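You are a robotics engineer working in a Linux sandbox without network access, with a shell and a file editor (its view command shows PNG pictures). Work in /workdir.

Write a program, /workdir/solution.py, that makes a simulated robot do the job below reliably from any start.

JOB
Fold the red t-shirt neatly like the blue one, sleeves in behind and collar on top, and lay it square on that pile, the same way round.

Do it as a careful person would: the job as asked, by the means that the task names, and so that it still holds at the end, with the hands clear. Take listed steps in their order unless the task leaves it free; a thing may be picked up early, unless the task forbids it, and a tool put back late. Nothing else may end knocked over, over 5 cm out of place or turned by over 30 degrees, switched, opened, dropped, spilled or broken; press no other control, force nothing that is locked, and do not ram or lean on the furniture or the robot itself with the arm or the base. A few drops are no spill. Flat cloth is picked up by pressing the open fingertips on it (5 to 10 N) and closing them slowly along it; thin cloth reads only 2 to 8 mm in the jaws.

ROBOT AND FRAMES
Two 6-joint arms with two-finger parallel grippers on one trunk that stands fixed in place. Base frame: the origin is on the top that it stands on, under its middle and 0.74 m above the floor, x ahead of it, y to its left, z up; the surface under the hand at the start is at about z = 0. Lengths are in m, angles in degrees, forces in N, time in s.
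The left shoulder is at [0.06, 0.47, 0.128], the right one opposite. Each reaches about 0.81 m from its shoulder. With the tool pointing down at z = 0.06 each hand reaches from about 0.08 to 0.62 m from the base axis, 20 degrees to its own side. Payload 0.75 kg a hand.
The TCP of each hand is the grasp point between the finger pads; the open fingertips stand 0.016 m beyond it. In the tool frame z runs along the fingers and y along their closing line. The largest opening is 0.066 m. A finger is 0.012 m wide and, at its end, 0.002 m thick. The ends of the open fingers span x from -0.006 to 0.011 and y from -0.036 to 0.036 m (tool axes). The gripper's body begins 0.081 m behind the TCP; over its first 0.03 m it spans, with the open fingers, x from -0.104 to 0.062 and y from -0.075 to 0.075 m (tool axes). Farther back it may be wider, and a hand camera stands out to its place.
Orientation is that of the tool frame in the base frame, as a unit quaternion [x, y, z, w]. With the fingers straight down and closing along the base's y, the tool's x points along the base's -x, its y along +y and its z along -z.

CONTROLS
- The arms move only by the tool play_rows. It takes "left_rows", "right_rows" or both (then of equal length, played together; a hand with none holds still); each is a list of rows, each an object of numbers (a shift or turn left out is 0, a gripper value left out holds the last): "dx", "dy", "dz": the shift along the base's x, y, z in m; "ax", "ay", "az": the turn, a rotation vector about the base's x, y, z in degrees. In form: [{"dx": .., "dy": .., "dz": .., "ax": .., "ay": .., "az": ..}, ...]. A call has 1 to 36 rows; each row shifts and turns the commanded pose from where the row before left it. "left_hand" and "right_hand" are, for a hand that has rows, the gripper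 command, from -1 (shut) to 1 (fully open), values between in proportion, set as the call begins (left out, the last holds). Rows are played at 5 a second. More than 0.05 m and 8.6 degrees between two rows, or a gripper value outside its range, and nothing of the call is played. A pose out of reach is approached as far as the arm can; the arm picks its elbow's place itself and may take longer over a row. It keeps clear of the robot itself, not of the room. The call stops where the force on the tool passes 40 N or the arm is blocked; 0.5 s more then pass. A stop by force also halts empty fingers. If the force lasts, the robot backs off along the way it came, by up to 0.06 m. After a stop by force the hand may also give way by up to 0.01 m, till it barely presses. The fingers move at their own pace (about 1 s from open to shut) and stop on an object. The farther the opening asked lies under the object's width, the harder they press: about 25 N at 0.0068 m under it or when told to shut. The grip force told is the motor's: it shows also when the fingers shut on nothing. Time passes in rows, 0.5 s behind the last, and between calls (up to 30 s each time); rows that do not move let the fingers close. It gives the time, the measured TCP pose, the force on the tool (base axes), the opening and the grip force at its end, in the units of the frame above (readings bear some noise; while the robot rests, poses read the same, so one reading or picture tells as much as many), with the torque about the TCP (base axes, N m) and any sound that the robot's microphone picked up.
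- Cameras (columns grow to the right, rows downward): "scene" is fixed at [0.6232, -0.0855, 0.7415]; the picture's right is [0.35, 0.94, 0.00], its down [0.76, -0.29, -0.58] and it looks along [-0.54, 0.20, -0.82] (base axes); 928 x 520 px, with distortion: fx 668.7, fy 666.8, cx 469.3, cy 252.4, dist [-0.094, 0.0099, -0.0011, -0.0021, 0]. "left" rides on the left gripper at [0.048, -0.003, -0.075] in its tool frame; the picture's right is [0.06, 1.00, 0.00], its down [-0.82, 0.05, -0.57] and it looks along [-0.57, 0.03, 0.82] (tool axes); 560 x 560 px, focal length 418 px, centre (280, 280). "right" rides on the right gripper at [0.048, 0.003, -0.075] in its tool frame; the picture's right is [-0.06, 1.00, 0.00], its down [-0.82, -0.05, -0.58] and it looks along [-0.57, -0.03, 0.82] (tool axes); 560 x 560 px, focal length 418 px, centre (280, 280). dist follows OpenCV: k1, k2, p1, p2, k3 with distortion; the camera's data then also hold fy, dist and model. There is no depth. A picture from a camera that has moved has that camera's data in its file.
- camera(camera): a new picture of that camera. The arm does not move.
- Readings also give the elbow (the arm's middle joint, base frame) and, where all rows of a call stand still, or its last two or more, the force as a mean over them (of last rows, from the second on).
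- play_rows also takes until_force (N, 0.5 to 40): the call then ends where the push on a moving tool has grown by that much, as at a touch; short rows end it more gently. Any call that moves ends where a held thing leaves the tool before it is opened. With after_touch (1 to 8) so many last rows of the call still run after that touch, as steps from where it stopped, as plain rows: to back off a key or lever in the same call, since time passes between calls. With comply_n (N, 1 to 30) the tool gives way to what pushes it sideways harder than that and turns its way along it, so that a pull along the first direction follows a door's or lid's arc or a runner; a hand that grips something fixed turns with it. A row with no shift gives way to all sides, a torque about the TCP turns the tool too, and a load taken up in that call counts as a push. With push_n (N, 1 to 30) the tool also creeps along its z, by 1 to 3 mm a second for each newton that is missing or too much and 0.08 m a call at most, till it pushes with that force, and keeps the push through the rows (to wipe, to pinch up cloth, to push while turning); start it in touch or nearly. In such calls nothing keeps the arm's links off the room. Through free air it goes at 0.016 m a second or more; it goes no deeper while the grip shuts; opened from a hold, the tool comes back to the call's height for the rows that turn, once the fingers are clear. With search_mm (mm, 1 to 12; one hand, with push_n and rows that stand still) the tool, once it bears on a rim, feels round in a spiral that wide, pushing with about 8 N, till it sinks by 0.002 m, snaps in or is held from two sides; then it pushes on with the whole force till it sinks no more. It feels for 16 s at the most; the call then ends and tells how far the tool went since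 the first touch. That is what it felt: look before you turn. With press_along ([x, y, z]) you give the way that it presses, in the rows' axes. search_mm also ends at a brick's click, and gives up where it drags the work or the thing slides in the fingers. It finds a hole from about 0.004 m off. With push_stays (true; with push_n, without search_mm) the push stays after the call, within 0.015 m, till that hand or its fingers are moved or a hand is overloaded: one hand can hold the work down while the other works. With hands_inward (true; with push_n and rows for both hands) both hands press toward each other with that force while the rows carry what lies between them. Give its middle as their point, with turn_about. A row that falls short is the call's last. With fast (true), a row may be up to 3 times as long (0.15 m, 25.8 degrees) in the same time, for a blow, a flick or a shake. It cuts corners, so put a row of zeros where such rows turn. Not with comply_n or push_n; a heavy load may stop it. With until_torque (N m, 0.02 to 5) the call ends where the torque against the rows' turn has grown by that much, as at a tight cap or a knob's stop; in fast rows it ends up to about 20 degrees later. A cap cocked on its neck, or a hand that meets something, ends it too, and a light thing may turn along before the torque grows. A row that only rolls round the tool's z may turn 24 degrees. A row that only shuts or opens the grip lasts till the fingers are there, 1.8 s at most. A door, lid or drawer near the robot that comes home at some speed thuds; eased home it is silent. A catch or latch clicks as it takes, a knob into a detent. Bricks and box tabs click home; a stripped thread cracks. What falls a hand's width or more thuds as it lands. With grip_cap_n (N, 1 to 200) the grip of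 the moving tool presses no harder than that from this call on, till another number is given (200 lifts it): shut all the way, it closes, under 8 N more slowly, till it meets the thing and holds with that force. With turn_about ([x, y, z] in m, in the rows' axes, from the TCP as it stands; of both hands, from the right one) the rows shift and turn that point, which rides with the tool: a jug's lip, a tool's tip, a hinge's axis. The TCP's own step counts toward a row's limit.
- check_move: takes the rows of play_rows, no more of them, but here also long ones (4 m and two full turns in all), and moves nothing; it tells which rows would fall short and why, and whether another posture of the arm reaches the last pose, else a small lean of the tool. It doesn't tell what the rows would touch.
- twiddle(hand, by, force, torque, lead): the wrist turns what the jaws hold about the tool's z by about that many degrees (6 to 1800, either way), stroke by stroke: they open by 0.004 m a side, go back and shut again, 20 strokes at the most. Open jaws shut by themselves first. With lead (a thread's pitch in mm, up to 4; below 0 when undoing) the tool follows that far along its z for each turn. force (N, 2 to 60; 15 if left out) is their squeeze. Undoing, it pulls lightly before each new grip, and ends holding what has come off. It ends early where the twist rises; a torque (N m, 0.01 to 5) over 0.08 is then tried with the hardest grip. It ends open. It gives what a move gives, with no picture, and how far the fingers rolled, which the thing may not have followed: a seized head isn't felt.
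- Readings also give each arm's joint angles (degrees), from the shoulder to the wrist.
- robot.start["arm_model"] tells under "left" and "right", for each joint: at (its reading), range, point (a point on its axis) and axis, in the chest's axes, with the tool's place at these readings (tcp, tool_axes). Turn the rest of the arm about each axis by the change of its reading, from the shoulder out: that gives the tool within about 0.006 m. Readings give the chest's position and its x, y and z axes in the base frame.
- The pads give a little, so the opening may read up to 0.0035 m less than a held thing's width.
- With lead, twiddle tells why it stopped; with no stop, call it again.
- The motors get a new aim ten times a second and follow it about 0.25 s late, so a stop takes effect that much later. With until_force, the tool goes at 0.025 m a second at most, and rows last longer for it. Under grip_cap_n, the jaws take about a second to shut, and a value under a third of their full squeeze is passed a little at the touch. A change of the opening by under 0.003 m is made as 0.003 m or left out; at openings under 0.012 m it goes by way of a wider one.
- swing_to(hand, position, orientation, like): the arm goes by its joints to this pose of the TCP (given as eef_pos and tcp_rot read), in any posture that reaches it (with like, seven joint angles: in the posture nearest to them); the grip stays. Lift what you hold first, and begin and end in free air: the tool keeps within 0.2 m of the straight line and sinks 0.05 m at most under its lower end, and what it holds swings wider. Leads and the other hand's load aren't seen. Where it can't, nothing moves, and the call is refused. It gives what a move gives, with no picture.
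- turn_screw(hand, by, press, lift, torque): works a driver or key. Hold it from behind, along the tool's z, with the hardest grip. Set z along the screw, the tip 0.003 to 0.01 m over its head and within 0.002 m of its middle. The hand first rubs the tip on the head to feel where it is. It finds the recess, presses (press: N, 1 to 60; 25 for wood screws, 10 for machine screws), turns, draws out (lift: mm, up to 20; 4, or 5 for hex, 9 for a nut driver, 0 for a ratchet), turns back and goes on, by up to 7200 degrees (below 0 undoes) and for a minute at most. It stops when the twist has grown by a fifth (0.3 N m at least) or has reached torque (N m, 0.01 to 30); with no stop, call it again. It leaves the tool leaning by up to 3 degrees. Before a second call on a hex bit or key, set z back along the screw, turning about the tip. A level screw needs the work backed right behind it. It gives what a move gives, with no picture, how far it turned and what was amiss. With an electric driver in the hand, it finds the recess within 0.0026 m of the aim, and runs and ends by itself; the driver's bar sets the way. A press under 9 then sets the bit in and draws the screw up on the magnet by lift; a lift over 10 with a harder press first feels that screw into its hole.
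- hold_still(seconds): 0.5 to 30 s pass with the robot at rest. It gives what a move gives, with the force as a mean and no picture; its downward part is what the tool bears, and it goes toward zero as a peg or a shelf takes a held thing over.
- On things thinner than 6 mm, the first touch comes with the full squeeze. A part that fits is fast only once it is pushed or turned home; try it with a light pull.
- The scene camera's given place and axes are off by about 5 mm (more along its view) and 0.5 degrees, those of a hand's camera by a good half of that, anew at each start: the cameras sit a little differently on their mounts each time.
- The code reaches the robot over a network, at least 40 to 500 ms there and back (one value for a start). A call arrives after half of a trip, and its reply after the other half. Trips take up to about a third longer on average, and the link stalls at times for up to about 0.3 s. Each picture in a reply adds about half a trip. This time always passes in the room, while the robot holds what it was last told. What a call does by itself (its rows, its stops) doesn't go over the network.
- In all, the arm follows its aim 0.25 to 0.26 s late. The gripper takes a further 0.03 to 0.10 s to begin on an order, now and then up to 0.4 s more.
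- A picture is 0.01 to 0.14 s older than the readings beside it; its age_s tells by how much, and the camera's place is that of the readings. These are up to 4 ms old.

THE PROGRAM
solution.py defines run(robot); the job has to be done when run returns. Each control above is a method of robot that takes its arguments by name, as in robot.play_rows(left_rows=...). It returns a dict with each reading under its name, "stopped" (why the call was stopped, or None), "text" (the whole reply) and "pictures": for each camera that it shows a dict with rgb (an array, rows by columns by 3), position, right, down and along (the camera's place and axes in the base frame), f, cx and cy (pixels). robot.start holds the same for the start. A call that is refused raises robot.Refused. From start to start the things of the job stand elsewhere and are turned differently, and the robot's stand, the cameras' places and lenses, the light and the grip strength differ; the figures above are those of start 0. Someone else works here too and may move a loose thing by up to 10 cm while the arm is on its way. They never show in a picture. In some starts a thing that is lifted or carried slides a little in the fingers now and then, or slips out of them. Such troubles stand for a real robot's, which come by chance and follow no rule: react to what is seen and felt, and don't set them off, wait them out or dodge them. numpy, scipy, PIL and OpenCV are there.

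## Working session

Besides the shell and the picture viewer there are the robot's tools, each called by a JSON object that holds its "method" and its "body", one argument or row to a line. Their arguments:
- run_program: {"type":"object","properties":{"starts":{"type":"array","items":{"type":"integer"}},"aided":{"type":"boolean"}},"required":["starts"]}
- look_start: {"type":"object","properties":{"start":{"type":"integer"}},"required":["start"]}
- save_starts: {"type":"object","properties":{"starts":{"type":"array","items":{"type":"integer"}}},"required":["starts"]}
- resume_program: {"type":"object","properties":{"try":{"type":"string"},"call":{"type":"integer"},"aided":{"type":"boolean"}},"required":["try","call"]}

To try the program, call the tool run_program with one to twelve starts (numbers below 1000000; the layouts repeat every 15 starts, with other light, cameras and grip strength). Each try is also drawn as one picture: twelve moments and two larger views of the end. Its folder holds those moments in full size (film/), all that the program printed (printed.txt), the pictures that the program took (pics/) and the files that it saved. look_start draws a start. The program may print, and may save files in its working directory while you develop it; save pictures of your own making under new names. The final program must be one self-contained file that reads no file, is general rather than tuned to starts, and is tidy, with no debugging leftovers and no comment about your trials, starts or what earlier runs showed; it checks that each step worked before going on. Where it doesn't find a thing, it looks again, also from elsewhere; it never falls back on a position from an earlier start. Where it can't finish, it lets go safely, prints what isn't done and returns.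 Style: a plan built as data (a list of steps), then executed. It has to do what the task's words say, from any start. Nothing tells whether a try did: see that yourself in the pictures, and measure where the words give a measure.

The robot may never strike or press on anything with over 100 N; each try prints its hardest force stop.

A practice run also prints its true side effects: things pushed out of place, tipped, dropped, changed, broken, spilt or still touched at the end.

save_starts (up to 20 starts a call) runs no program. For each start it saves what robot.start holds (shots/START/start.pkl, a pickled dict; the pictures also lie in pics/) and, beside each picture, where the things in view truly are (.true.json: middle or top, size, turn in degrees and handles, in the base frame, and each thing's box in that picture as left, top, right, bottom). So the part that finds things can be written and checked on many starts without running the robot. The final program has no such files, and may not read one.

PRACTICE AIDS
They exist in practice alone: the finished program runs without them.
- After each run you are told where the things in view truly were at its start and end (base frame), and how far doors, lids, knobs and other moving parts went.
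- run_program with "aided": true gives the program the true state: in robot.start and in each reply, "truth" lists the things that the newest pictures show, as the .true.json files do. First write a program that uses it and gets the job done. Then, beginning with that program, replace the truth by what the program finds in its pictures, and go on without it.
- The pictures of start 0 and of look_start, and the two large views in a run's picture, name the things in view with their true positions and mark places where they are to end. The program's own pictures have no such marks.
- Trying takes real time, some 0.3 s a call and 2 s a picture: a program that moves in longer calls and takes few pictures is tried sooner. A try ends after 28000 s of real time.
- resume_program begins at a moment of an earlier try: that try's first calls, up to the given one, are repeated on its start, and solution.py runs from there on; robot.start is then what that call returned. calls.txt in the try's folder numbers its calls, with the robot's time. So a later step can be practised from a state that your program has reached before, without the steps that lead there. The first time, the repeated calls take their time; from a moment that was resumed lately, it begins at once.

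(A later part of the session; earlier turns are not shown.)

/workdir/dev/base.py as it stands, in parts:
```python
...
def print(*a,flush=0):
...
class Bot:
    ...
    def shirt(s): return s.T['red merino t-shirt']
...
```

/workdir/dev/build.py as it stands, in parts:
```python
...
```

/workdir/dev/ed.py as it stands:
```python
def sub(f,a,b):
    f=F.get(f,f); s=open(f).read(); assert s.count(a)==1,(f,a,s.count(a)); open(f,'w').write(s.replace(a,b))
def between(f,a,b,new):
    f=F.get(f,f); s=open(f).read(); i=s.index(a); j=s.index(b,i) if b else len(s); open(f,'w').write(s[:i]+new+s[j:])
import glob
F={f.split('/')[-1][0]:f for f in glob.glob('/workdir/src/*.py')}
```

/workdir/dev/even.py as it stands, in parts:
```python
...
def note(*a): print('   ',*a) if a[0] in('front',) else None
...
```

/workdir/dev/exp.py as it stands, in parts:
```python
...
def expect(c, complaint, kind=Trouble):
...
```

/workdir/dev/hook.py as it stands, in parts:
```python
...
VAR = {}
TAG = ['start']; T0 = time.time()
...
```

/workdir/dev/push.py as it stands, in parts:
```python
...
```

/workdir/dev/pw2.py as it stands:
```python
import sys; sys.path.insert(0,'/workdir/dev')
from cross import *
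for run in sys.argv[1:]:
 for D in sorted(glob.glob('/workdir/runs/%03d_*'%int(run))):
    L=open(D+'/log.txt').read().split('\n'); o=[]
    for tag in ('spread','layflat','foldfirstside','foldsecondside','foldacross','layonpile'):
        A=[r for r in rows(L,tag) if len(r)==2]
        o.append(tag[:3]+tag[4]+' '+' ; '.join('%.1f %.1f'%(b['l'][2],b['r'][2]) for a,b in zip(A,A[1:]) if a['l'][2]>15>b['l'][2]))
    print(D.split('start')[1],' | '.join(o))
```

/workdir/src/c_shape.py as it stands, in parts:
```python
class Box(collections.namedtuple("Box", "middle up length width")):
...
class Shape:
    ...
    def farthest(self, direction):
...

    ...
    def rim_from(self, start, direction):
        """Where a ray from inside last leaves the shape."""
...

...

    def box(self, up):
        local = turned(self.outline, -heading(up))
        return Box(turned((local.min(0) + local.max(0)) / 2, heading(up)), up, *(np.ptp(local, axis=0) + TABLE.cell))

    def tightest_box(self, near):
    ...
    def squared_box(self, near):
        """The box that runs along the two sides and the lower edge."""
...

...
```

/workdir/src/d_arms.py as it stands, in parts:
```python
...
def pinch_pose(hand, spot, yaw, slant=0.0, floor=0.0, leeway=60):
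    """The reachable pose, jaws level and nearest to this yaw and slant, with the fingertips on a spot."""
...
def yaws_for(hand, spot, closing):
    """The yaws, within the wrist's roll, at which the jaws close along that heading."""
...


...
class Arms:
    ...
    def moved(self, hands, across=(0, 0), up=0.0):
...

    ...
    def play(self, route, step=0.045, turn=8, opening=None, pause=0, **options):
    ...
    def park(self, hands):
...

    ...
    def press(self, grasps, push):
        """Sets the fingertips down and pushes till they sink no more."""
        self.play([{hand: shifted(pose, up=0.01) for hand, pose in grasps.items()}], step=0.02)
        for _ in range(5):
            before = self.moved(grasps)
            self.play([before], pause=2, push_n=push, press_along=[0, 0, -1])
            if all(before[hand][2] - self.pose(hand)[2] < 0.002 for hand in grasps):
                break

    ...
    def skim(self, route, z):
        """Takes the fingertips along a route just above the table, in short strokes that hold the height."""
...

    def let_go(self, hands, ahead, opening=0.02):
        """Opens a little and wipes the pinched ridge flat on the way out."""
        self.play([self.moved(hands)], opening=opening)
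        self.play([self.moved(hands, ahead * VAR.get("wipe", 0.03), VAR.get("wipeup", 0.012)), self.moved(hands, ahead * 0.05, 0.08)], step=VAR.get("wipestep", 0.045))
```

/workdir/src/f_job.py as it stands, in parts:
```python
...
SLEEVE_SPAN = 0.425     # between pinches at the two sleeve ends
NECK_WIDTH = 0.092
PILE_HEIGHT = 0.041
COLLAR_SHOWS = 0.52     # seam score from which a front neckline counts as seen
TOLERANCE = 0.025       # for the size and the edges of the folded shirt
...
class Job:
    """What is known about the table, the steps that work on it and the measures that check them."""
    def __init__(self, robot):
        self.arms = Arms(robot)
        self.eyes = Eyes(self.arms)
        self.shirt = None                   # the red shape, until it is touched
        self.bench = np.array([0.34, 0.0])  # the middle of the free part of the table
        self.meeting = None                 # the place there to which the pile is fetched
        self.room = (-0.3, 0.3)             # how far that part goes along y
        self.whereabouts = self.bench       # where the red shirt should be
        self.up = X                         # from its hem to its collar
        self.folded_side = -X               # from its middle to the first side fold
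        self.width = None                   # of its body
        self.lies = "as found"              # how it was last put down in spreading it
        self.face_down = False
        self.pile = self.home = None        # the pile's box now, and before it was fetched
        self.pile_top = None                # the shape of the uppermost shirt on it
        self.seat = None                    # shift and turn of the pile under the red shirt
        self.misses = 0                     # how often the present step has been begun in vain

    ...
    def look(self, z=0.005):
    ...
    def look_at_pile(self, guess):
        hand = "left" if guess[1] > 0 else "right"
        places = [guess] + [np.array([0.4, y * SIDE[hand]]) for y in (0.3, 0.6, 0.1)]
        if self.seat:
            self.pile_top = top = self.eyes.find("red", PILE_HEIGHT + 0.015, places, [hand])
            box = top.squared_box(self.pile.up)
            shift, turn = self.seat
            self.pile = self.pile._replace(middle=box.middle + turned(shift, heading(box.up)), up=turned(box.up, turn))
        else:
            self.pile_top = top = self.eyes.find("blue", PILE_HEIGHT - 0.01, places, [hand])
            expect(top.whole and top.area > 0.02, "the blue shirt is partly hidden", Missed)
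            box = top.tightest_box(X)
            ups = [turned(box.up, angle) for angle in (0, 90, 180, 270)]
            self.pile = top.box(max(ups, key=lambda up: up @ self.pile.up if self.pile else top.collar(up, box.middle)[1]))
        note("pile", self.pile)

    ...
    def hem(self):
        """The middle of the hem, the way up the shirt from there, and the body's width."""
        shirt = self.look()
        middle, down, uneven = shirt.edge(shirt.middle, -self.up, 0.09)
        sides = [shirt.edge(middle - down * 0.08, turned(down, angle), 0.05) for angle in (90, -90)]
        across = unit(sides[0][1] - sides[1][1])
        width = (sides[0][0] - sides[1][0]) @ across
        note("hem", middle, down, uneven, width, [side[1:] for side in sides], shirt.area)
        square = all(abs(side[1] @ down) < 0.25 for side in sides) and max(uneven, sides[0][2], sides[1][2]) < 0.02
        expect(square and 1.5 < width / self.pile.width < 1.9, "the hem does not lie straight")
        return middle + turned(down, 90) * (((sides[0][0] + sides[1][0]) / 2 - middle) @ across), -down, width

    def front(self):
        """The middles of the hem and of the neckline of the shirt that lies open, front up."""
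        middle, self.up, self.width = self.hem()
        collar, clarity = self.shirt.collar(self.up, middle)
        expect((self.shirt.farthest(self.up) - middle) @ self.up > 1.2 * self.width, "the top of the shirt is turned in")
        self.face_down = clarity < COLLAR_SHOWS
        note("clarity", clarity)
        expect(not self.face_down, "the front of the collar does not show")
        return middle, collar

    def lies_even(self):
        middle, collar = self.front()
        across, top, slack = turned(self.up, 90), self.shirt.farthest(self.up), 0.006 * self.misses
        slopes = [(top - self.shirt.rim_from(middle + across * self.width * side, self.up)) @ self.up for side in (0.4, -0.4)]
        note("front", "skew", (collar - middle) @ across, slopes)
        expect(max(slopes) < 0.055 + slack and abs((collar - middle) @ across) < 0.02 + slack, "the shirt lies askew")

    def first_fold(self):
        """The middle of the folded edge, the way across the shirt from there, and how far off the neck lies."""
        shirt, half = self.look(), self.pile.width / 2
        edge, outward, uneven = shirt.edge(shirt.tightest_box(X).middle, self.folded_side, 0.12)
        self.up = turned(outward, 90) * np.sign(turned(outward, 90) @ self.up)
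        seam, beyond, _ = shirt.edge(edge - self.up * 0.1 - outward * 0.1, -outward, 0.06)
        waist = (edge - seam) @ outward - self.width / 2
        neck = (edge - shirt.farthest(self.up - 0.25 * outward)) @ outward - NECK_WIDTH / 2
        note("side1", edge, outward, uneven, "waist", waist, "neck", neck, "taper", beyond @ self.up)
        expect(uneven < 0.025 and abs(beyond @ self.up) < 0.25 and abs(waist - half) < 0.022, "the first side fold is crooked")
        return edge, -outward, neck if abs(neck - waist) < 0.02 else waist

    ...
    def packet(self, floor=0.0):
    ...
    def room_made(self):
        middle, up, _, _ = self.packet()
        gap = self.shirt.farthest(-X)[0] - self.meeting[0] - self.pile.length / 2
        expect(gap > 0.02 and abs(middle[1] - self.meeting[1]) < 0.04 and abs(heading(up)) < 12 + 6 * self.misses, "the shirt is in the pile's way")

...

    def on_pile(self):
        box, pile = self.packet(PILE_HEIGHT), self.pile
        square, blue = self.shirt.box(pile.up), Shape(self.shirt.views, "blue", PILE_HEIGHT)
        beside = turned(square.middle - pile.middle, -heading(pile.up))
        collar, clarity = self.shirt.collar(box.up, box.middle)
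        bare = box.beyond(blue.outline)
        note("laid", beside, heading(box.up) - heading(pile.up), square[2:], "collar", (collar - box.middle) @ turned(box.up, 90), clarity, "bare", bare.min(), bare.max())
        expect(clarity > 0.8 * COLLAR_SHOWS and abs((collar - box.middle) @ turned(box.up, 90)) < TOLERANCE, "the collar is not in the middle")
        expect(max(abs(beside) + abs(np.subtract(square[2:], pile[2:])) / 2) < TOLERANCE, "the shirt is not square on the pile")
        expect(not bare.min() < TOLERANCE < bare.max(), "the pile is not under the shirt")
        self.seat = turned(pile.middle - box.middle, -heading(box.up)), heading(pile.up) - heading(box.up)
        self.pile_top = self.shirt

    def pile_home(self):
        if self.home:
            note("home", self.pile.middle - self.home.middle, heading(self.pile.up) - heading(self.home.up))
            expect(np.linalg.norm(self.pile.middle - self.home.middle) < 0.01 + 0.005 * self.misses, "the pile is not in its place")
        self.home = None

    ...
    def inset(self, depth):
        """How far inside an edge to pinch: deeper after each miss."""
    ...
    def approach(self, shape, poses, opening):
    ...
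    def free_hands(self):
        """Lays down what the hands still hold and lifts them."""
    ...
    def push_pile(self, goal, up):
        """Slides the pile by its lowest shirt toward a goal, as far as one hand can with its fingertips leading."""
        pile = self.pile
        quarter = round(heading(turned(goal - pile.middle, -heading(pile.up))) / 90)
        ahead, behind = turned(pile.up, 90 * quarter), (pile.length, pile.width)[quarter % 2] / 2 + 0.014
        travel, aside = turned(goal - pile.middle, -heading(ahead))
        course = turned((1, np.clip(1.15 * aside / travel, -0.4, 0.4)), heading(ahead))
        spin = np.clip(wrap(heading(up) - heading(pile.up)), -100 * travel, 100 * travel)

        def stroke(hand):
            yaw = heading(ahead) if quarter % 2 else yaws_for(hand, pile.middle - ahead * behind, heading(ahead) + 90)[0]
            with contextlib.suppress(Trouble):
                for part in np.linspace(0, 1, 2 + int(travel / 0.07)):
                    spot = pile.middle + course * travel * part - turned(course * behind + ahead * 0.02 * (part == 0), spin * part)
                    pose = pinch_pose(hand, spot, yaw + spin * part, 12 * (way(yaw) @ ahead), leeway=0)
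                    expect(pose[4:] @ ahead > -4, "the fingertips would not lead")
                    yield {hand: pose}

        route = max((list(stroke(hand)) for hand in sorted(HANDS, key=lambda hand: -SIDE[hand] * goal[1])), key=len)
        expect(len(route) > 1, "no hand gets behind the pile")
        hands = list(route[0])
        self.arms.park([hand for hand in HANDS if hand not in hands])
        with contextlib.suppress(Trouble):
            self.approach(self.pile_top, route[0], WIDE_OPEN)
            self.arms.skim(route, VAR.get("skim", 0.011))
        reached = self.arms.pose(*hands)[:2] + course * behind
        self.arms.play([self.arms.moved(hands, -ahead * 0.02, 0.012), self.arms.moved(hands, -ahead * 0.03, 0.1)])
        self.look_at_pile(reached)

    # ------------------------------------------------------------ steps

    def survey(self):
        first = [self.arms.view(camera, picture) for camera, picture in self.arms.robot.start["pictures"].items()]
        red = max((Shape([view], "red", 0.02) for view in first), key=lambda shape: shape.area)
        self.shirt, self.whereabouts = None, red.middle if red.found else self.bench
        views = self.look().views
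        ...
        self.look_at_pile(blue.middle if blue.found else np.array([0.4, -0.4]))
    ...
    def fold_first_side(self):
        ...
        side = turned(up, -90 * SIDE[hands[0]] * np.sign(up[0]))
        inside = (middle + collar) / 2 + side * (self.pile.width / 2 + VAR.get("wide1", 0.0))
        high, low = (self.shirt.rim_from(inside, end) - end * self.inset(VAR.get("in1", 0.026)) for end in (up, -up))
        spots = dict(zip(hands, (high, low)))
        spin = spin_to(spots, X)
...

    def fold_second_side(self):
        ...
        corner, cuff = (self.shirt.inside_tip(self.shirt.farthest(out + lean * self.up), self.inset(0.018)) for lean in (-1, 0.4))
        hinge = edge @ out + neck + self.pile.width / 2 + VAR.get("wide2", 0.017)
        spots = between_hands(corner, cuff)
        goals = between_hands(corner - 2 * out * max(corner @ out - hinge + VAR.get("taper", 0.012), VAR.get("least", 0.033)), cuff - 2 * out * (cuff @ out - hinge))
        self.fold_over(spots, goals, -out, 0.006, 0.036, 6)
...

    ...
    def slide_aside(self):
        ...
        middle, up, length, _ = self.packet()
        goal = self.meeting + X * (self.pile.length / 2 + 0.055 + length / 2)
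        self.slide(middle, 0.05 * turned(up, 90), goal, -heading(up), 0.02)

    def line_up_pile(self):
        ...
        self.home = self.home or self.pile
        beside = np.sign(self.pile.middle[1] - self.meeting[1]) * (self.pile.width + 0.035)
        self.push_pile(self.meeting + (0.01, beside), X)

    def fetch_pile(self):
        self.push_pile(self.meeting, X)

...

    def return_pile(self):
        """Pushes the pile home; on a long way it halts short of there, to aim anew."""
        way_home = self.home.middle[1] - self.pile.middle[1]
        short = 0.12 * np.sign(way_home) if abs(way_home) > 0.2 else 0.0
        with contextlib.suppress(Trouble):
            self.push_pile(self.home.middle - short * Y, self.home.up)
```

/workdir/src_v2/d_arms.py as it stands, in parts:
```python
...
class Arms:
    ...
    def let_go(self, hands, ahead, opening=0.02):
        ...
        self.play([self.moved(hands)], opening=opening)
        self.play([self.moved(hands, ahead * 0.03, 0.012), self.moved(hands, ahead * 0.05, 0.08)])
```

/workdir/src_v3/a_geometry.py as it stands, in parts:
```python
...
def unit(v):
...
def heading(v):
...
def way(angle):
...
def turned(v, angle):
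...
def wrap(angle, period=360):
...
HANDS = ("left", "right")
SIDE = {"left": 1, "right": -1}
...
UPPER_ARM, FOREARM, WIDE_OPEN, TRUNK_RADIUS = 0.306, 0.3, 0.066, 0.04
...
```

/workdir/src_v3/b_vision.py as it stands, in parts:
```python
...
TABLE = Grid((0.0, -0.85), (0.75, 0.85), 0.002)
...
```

View /workdir/pics/m.png

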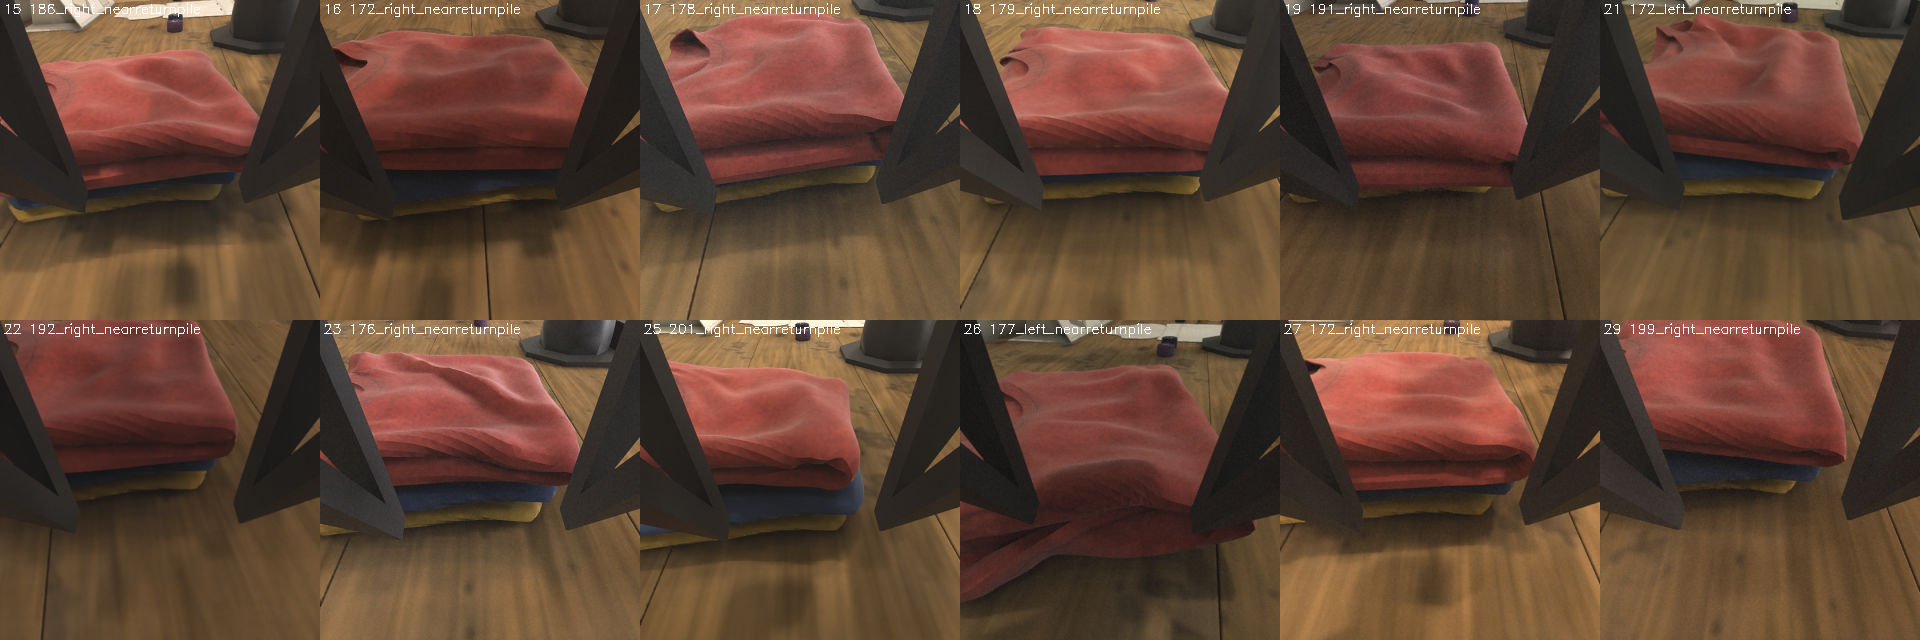

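```bash
cd /workdir && cp -r src src_v4 && python3 - <<'E'
exec(open('dev/ed.py').read())
sub('f','NECK_WIDTH = 0.092\nPILE_HEIGHT = 0.041\n','BODY_WIDTH = 0.29\nNECK_WIDTH = 0.092\nPILE_HEIGHT = 0.041\nPILE_RIM = 0.004        # the rounded edge of a folded shirt, which its patch of colour leaves out\n')
sub('f','        self.width = None                   # of its body\n','')
sub('f','''            self.pile = top.box(max(ups, key=lambda up: up @ self.pile.up if self.pile else top.collar(up, box.middle)[1]))
''','''            up = max(ups, key=lambda up: up @ self.pile.up if self.pile else top.collar(up, box.middle)[1])
            self.pile = top.box(up, PILE_RIM)
''')
sub('c','''    def box(self, up):
        local = turned(self.outline, -heading(up))
        return Box(turned((local.min(0) + local.max(0)) / 2, heading(up)), up, *(np.ptp(local, axis=0) + TABLE.cell))
''','''    def box(self, up, margin=0.0):
        local = turned(self.outline, -heading(up))
        size = np.ptp(local, axis=0) + TABLE.cell + 2 * margin
        return Box(turned((local.min(0) + local.max(0)) / 2, heading(up)), up, *size)
''')
sub('f','1.5 < width / self.pile.width < 1.9','abs(width - BODY_WIDTH) < 0.035')
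between('f','    def front(self):','    def first_fold(self):','''    def front(self):
        """The middles of the hem and of the neckline, and the width, of the shirt that lies open, front up."""
        middle, self.up, width = self.hem()
        collar, clarity = self.shirt.collar(self.up, middle)
        expect((self.shirt.farthest(self.up) - middle) @ self.up > 1.2 * BODY_WIDTH, "the top of the shirt is turned in")
        self.face_down = clarity < COLLAR_SHOWS
        note("clarity", clarity)
        expect(not self.face_down, "the front of the collar does not show")
        return middle, collar, width

    def lies_even(self):
        middle, collar, width = self.front()
        across, top, slack = turned(self.up, 90), self.shirt.farthest(self.up), 0.006 * self.misses
        drops = [(top - self.shirt.rim_from(middle + across * width * side, self.up)) @ self.up for side in (0.4, -0.4)]
        note("front", "skew", (collar - middle) @ across, drops)
        expect(max(drops) < 0.055 + slack and abs((collar - middle) @ across) < 0.02 + slack, "the shirt lies askew")
        expect(BODY_WIDTH - width < 0.015 + 2 * slack, "the shirt lies in folds")

''')
sub('f','outward - self.width / 2','outward - BODY_WIDTH / 2')
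sub('f','''        middle, collar = self.front()
        up = unit''','''        middle, collar, width = self.front()
        up = unit''')
sub('f','''        inside = (middle + collar) / 2 + side * (self.pile.width / 2 + VAR.get("wide1", 0.0))
        high, low = (self.shirt.rim_from(inside, end) - end * self.inset(VAR.get("in1", 0.026)) for end in (up, -up))
''','''        inside = (middle + collar) / 2 + side * (self.pile.width / 2)
        high, low = (self.shirt.rim_from(inside - side * gathered, end) - end * self.inset(0.026)
                     for end, gathered in ((up, 0), (-up, (BODY_WIDTH - width) / 2)))
''')
sub('f','edge @ out + neck + self.pile.width / 2 + VAR.get("wide2", 0.017)','edge @ out + self.pile.width + 0.6 * (neck - self.pile.width / 2) + VAR.get("wide2", 0.008)')
sub('f','VAR.get("least", 0.033)','VAR.get("least", 0.04)')
sub('f','[quarter % 2] / 2 + 0.014','[quarter % 2] / 2 + 0.008')
sub('f','ahead * 0.02 * (part == 0)','ahead * 0.022 * (part == 0)')
sub('f','self.pile.length / 2 + 0.055 + length / 2','self.pile.length / 2 + 0.051 + length / 2')
sub('f','expect(gap > 0.02 and','expect(gap > 0.016 and')
sub('f','(self.pile.width + 0.035)','(self.pile.width + 0.027)')
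sub('f','np.clip(1.15 * aside / travel, -0.4, 0.4)','np.clip(1.4 * aside / travel, -0.35, 0.35)')
between('f','    def on_pile(self):','        square, blue =','''    def on_pile(self):
        self.pile_top, pile = self.look(PILE_HEIGHT + 0.015), self.pile
        box = self.pile_top.squared_box(self.up)
        self.seat = turned(pile.middle - box.middle, -heading(box.up)), heading(pile.up) - heading(box.up)
        self.packet(PILE_HEIGHT)
''')
sub('f','''        self.seat = turned(pile.middle - box.middle, -heading(box.up)), heading(pile.up) - heading(box.up)
        self.pile_top = self.shirt
''','')
sub('f','< 0.01 + 0.005 * self.misses, "the pile is not in its place"','< min(0.01 + 0.005 * self.misses, 0.035), "the pile is not in its place"')
between('f','    def return_pile(self):',None,'''    def return_pile(self):
        """Pushes the pile out into line with its place and then home; on a long way it halts short, to aim anew."""
        home, here = self.home.middle, self.pile.middle
        out, along = home - here
        goals = [here + (out + 0.008) * X] if out > 0.025 else []
        goals.append(home + (0.008, -0.12 * np.sign(along)) if abs(along) > 0.2 else home)
        if out > 0.035:
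            goals.append(np.array([home[0], self.meeting[1]]))
        for goal in goals:
            with contextlib.suppress(Trouble):
                route = self.stroke_behind_pile(goal, self.home.up)
                return self.push_pile(route)
''')
E
grep -n "def push_pile" -A32 src/f_job.py | head -3
```

```text
271:    def push_pile(self, goal, up):
272-        """Slides the pile by its lowest shirt toward a goal, as far as one hand can with its fingertips leading."""
273-        pile = self.pile
```

```bash
cd /workdir && python3 - <<'E'
exec(open('dev/ed.py').read())
between('f','    def push_pile(self, goal, up):','    # ------------------------------------------------------------ steps','''    def push_pile(self, goals, up):
        """Slides the pile by its lowest shirt toward the first of the goals for which a hand gets behind it."""
        routes = [route for route in (pushing_route(self.pile, goal, up) for goal in goals) if len(route) > 1]
        expect(routes, "no hand gets behind the pile")
        route = routes[0]
        (hand, start), = route[0].items()
        back = unit((start - route[-1][hand])[:2])
        self.arms.park([other for other in HANDS if other != hand])
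        with contextlib.suppress(Trouble):
            self.approach(self.pile_top, route[0], WIDE_OPEN)
            self.arms.skim(route, 0.011)
        reached = self.pile.middle + (self.arms.pose(hand) - start)[:2] + back * 0.02
        self.arms.play([self.arms.moved([hand], back * 0.02, 0.012), self.arms.moved([hand], back * 0.03, 0.1)])
        self.look_at_pile(reached)

''')
s=open(F['e']).read()
s+='''

# ---------------------------------------------------------------- pushing with one hand

def pushing_route(box, goal, up):
    """Fingertip poses that push a box toward a goal and a heading, as far as one hand can with its fingertips leading."""
    quarter = round(heading(turned(goal - box.middle, -heading(box.up))) / 90)
    ahead, behind = turned(box.up, 90 * quarter), (box.length, box.width)[quarter % 2] / 2 + 0.008
    travel, aside = turned(goal - box.middle, -heading(ahead))
    course = turned((1, np.clip(1.15 * aside / max(travel, 0.001), -0.35, 0.35)), heading(ahead))
    spin = np.clip(wrap(heading(up) - heading(box.up)), -100 * travel, 100 * travel)

    def stroke(hand):
        yaw = heading(ahead) if quarter % 2 else yaws_for(hand, box.middle - ahead * behind, heading(ahead) + 90)[0]
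        with contextlib.suppress(Trouble):
            for part in np.linspace(0, 1, 2 + int(travel / 0.07)):
                spot = box.middle + course * travel * part - turned(course * behind + ahead * 0.022 * (part == 0), spin * part)
                pose = pinch_pose(hand, spot, yaw + spin * part, 12 * (way(yaw) @ ahead), leeway=0)
                expect(pose[4:] @ ahead > -4, "the fingertips would not lead")
                yield {hand: pose}

    return max((list(stroke(hand)) for hand in sorted(HANDS, key=lambda hand: -SIDE[hand] * goal[1])), key=len)
'''
open(F['e'],'w').write(s)
sub('f','self.push_pile(self.meeting + (0.01, beside), X)','self.push_pile([self.meeting + (0.01, beside)], X)')
sub('f','self.push_pile(self.meeting, X)','self.push_pile([self.meeting], X)')
between('f','        for goal in goals:\n            with contextlib',None,'''        with contextlib.suppress(Trouble):
            self.push_pile(goals, self.home.up)
''')
sub('d','''        """Sets the fingertips down and pushes till they sink no more."""''','''        """Sets the fingertips down and pushes till they bear and sink no more."""''')
sub('d','''            if all(before[hand][2] - self.pose(hand)[2] < 0.002 for hand in grasps):''','''            if all(before[hand][2] - self.pose(hand)[2] < 0.002 and self.reading[hand + "_force"][2] > 0.8 * push for hand in grasps):''')
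sub('d','''self.moved(hands, ahead * VAR.get("wipe", 0.03), VAR.get("wipeup", 0.012)), self.moved(hands, ahead * 0.05, 0.08)], step=VAR.get("wipestep", 0.045))''','''self.moved(hands, ahead * 0.03, 0.012), self.moved(hands, ahead * 0.05, 0.08)])''')
E
cat > src/g_plan.py <<'E'
# ---------------------------------------------------------------- the plan
# A step whose check fails is done again up to "repeats" times; any other setback
# leads back to clearing the bench and spreading the shirt anew.

Step = collections.namedtuple("Step", "goal action check repeats")
PLAN = [
    Step("find the shirt and the pile", Job.survey, Job.room_to_work, 3),
    Step("clear the bench", Job.clear_bench, Job.pile_home, 8),
    Step("spread the shirt", Job.spread, Job.hem, 0),
    Step("lay it flat, front up", Job.lay_flat, Job.lies_even, 4),
    Step("fold one side and sleeve behind", Job.fold_first_side, Job.first_fold, 0),
    Step("fold the other side and sleeve behind", Job.fold_second_side, Job.strip, 0),
    Step("turn the shirt lengthwise", Job.turn_lengthwise, Job.strip, 0),
    Step("fold it in half, collar on top", Job.fold_across, Job.packet, 0),
    Step("make room for the pile", Job.slide_aside, Job.room_made, 2),
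    Step("line the pile up", Job.line_up_pile, Job.pile_in_line, 4),
    Step("slide the pile to where both hands reach it", Job.fetch_pile, Job.pile_near, 5),
    Step("lay the shirt square on the pile", Job.lay_on_pile, Job.on_pile, 0),
    Step("slide the pile back to its place", Job.return_pile, Job.pile_home, 8),
]
RESTART, LAST = 1, len(PLAN) - 1
MOST_MISSES = 6
PATIENCE = 1500  # s of the robot's time after which the job is not begun anew


def attempt(job, step, setbacks):
    """Does a step until its check passes; gives the last setback if it never does."""
    job.misses = 0
    while True:
        acted = False
        note(TAG.__setitem__(0, step.action.__name__.replace("_", "")) or "begin")
        try:
            step.action(job)
            acted = True
            step.check(job)
            return None
        except setbacks as setback:
            note("SETBACK", setback, "")
            with contextlib.suppress(*setbacks):
                job.free_hands()
            job.misses += 1
            harmless = isinstance(setback, Missed) and not acted
            if job.misses > (MOST_MISSES if harmless else step.repeats * acted):
                job.lies = job.lies if acted else "anyhow"
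                return setback


def run(robot):
    job, done = Job(robot), 0
    setbacks = (Trouble, robot.Refused)
    while done < len(PLAN):
        setback = attempt(job, PLAN[done], setbacks)
        if setback is None:
            done += 1
        elif RESTART < done < LAST and job.arms.reading["t"] < VAR.get("patience", PATIENCE):
            done = RESTART
        else:
            if job.home and done < LAST:
                attempt(job, PLAN[LAST], setbacks)
            undone = PLAN[done:] if job.home else PLAN[done:LAST]
            print(f"Stopped, as {setback}. Not done: " + "; ".join(step.goal for step in undone) + ".")
            break
    with contextlib.suppress(*setbacks):
        job.arms.park(HANDS)
E
cat > /tmp/f.py <<'E'
import re,glob,numpy as np
F=[]
for D in glob.glob('/workdir/runs/01[47]_*'):
    L=[l for l in open(D+'/log.txt') if ' F [' in l]
    for a,b in zip(L,L[1:]):
        wa,wb=[[float(x) for x in re.findall(r' w([-\d.]+)',l)] for l in (a,b)]
        if wa[0]>15>wb[0]: F+=[(float(x.split()[2]),D[-10:],a.split()[1]) for x in re.findall(r'F \[([^\]]*)\]',a)]
F.sort(); print(len(F),F[:25],np.percentile([f[0] for f in F],[5,25,50,75,95]))
E
python3 /tmp/f.py
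```

```text
300 [(2.0, '17_start25', 'foldacross'), (3.0, '17_start25', 'spread'), (4.0, '14_start21', 'spread'), (4.0, '14_start22', 'spread'), (4.0, '17_start25', 'foldacross'), (4.0, '17_start29', 'spread'), (5.0, '14_start25', 'spread'), (5.0, '14_start26', 'spread'), (6.0, '14_start18', 'spread'), (6.0, '14_start19', 'layflat'), (6.0, '14_start22', 'layflat'), (6.0, '14_start26', 'foldacross'), (6.0, '14_start27', 'foldfirstside'), (6.0, '14_start29', 'foldfirstside'), (6.0, '17_start15', 'foldacross'), (6.0, '17_start15', 'spread'), (6.0, '17_start19', 'foldfirstside'), (6.0, '17_start22', 'foldsecondside'), (6.0, '17_start22', 'spread'), (6.0, '17_start23', 'foldfirstside'), (6.0, '17_start29', 'foldfirstside'), (7.0, '14_start15', 'foldacross'), (7.0, '14_start15', 'foldfirstside'), (7.0, '14_start15', 'foldsecondside'), (7.0, '14_start15', 'spread')] [ 6.  7.  8.  9. 10.]
```

```bash
cd /workdir && cat > dev/exp.py <<'E'
TABLE_OF_VARS = {'all': dict(wall=4200)}
E
python3 dev/build.py exp.py && timeout 560 python3 dev/fake.py 15 18 21 26 16 | cut -c1-150| tail -20; grep -c returnpile.begin /tmp/fake/log.txt; grep "returnpile home" /tmp/fake/log.txt
```

```text
start 15
start 18
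start 21
start 26
start 16
16
[2] returnpile home [0.011 0.286] 0.000
[2] returnpile home [0.009 0.174] 0.000
[2] returnpile home [-0.001 -0.002] 0.000
[4] returnpile home [0.011 0.478] 0.000
[4] returnpile home [0.011 0.356] 0.000
[5] returnpile home [0.007 0.118] 0.000
[5] returnpile home [ 0.001 -0.002] 0.000
[7] returnpile home [0.011 0.268] 0.177
[7] returnpile home [0.009 0.118] -0.778
[7] returnpile home [-0.001 -0.002] -0.733
[9] returnpile home [0.011 0.268] 0.000
[9] returnpile home [0.007 0.118] 0.000
[10] returnpile home [ 0.001 -0.002] 0.000
[12] returnpile home [0.011 0.436] 0.000
[12] returnpile home [0.007 0.118] 0.000
[12] returnpile home [ 0.001 -0.002] 0.000
```

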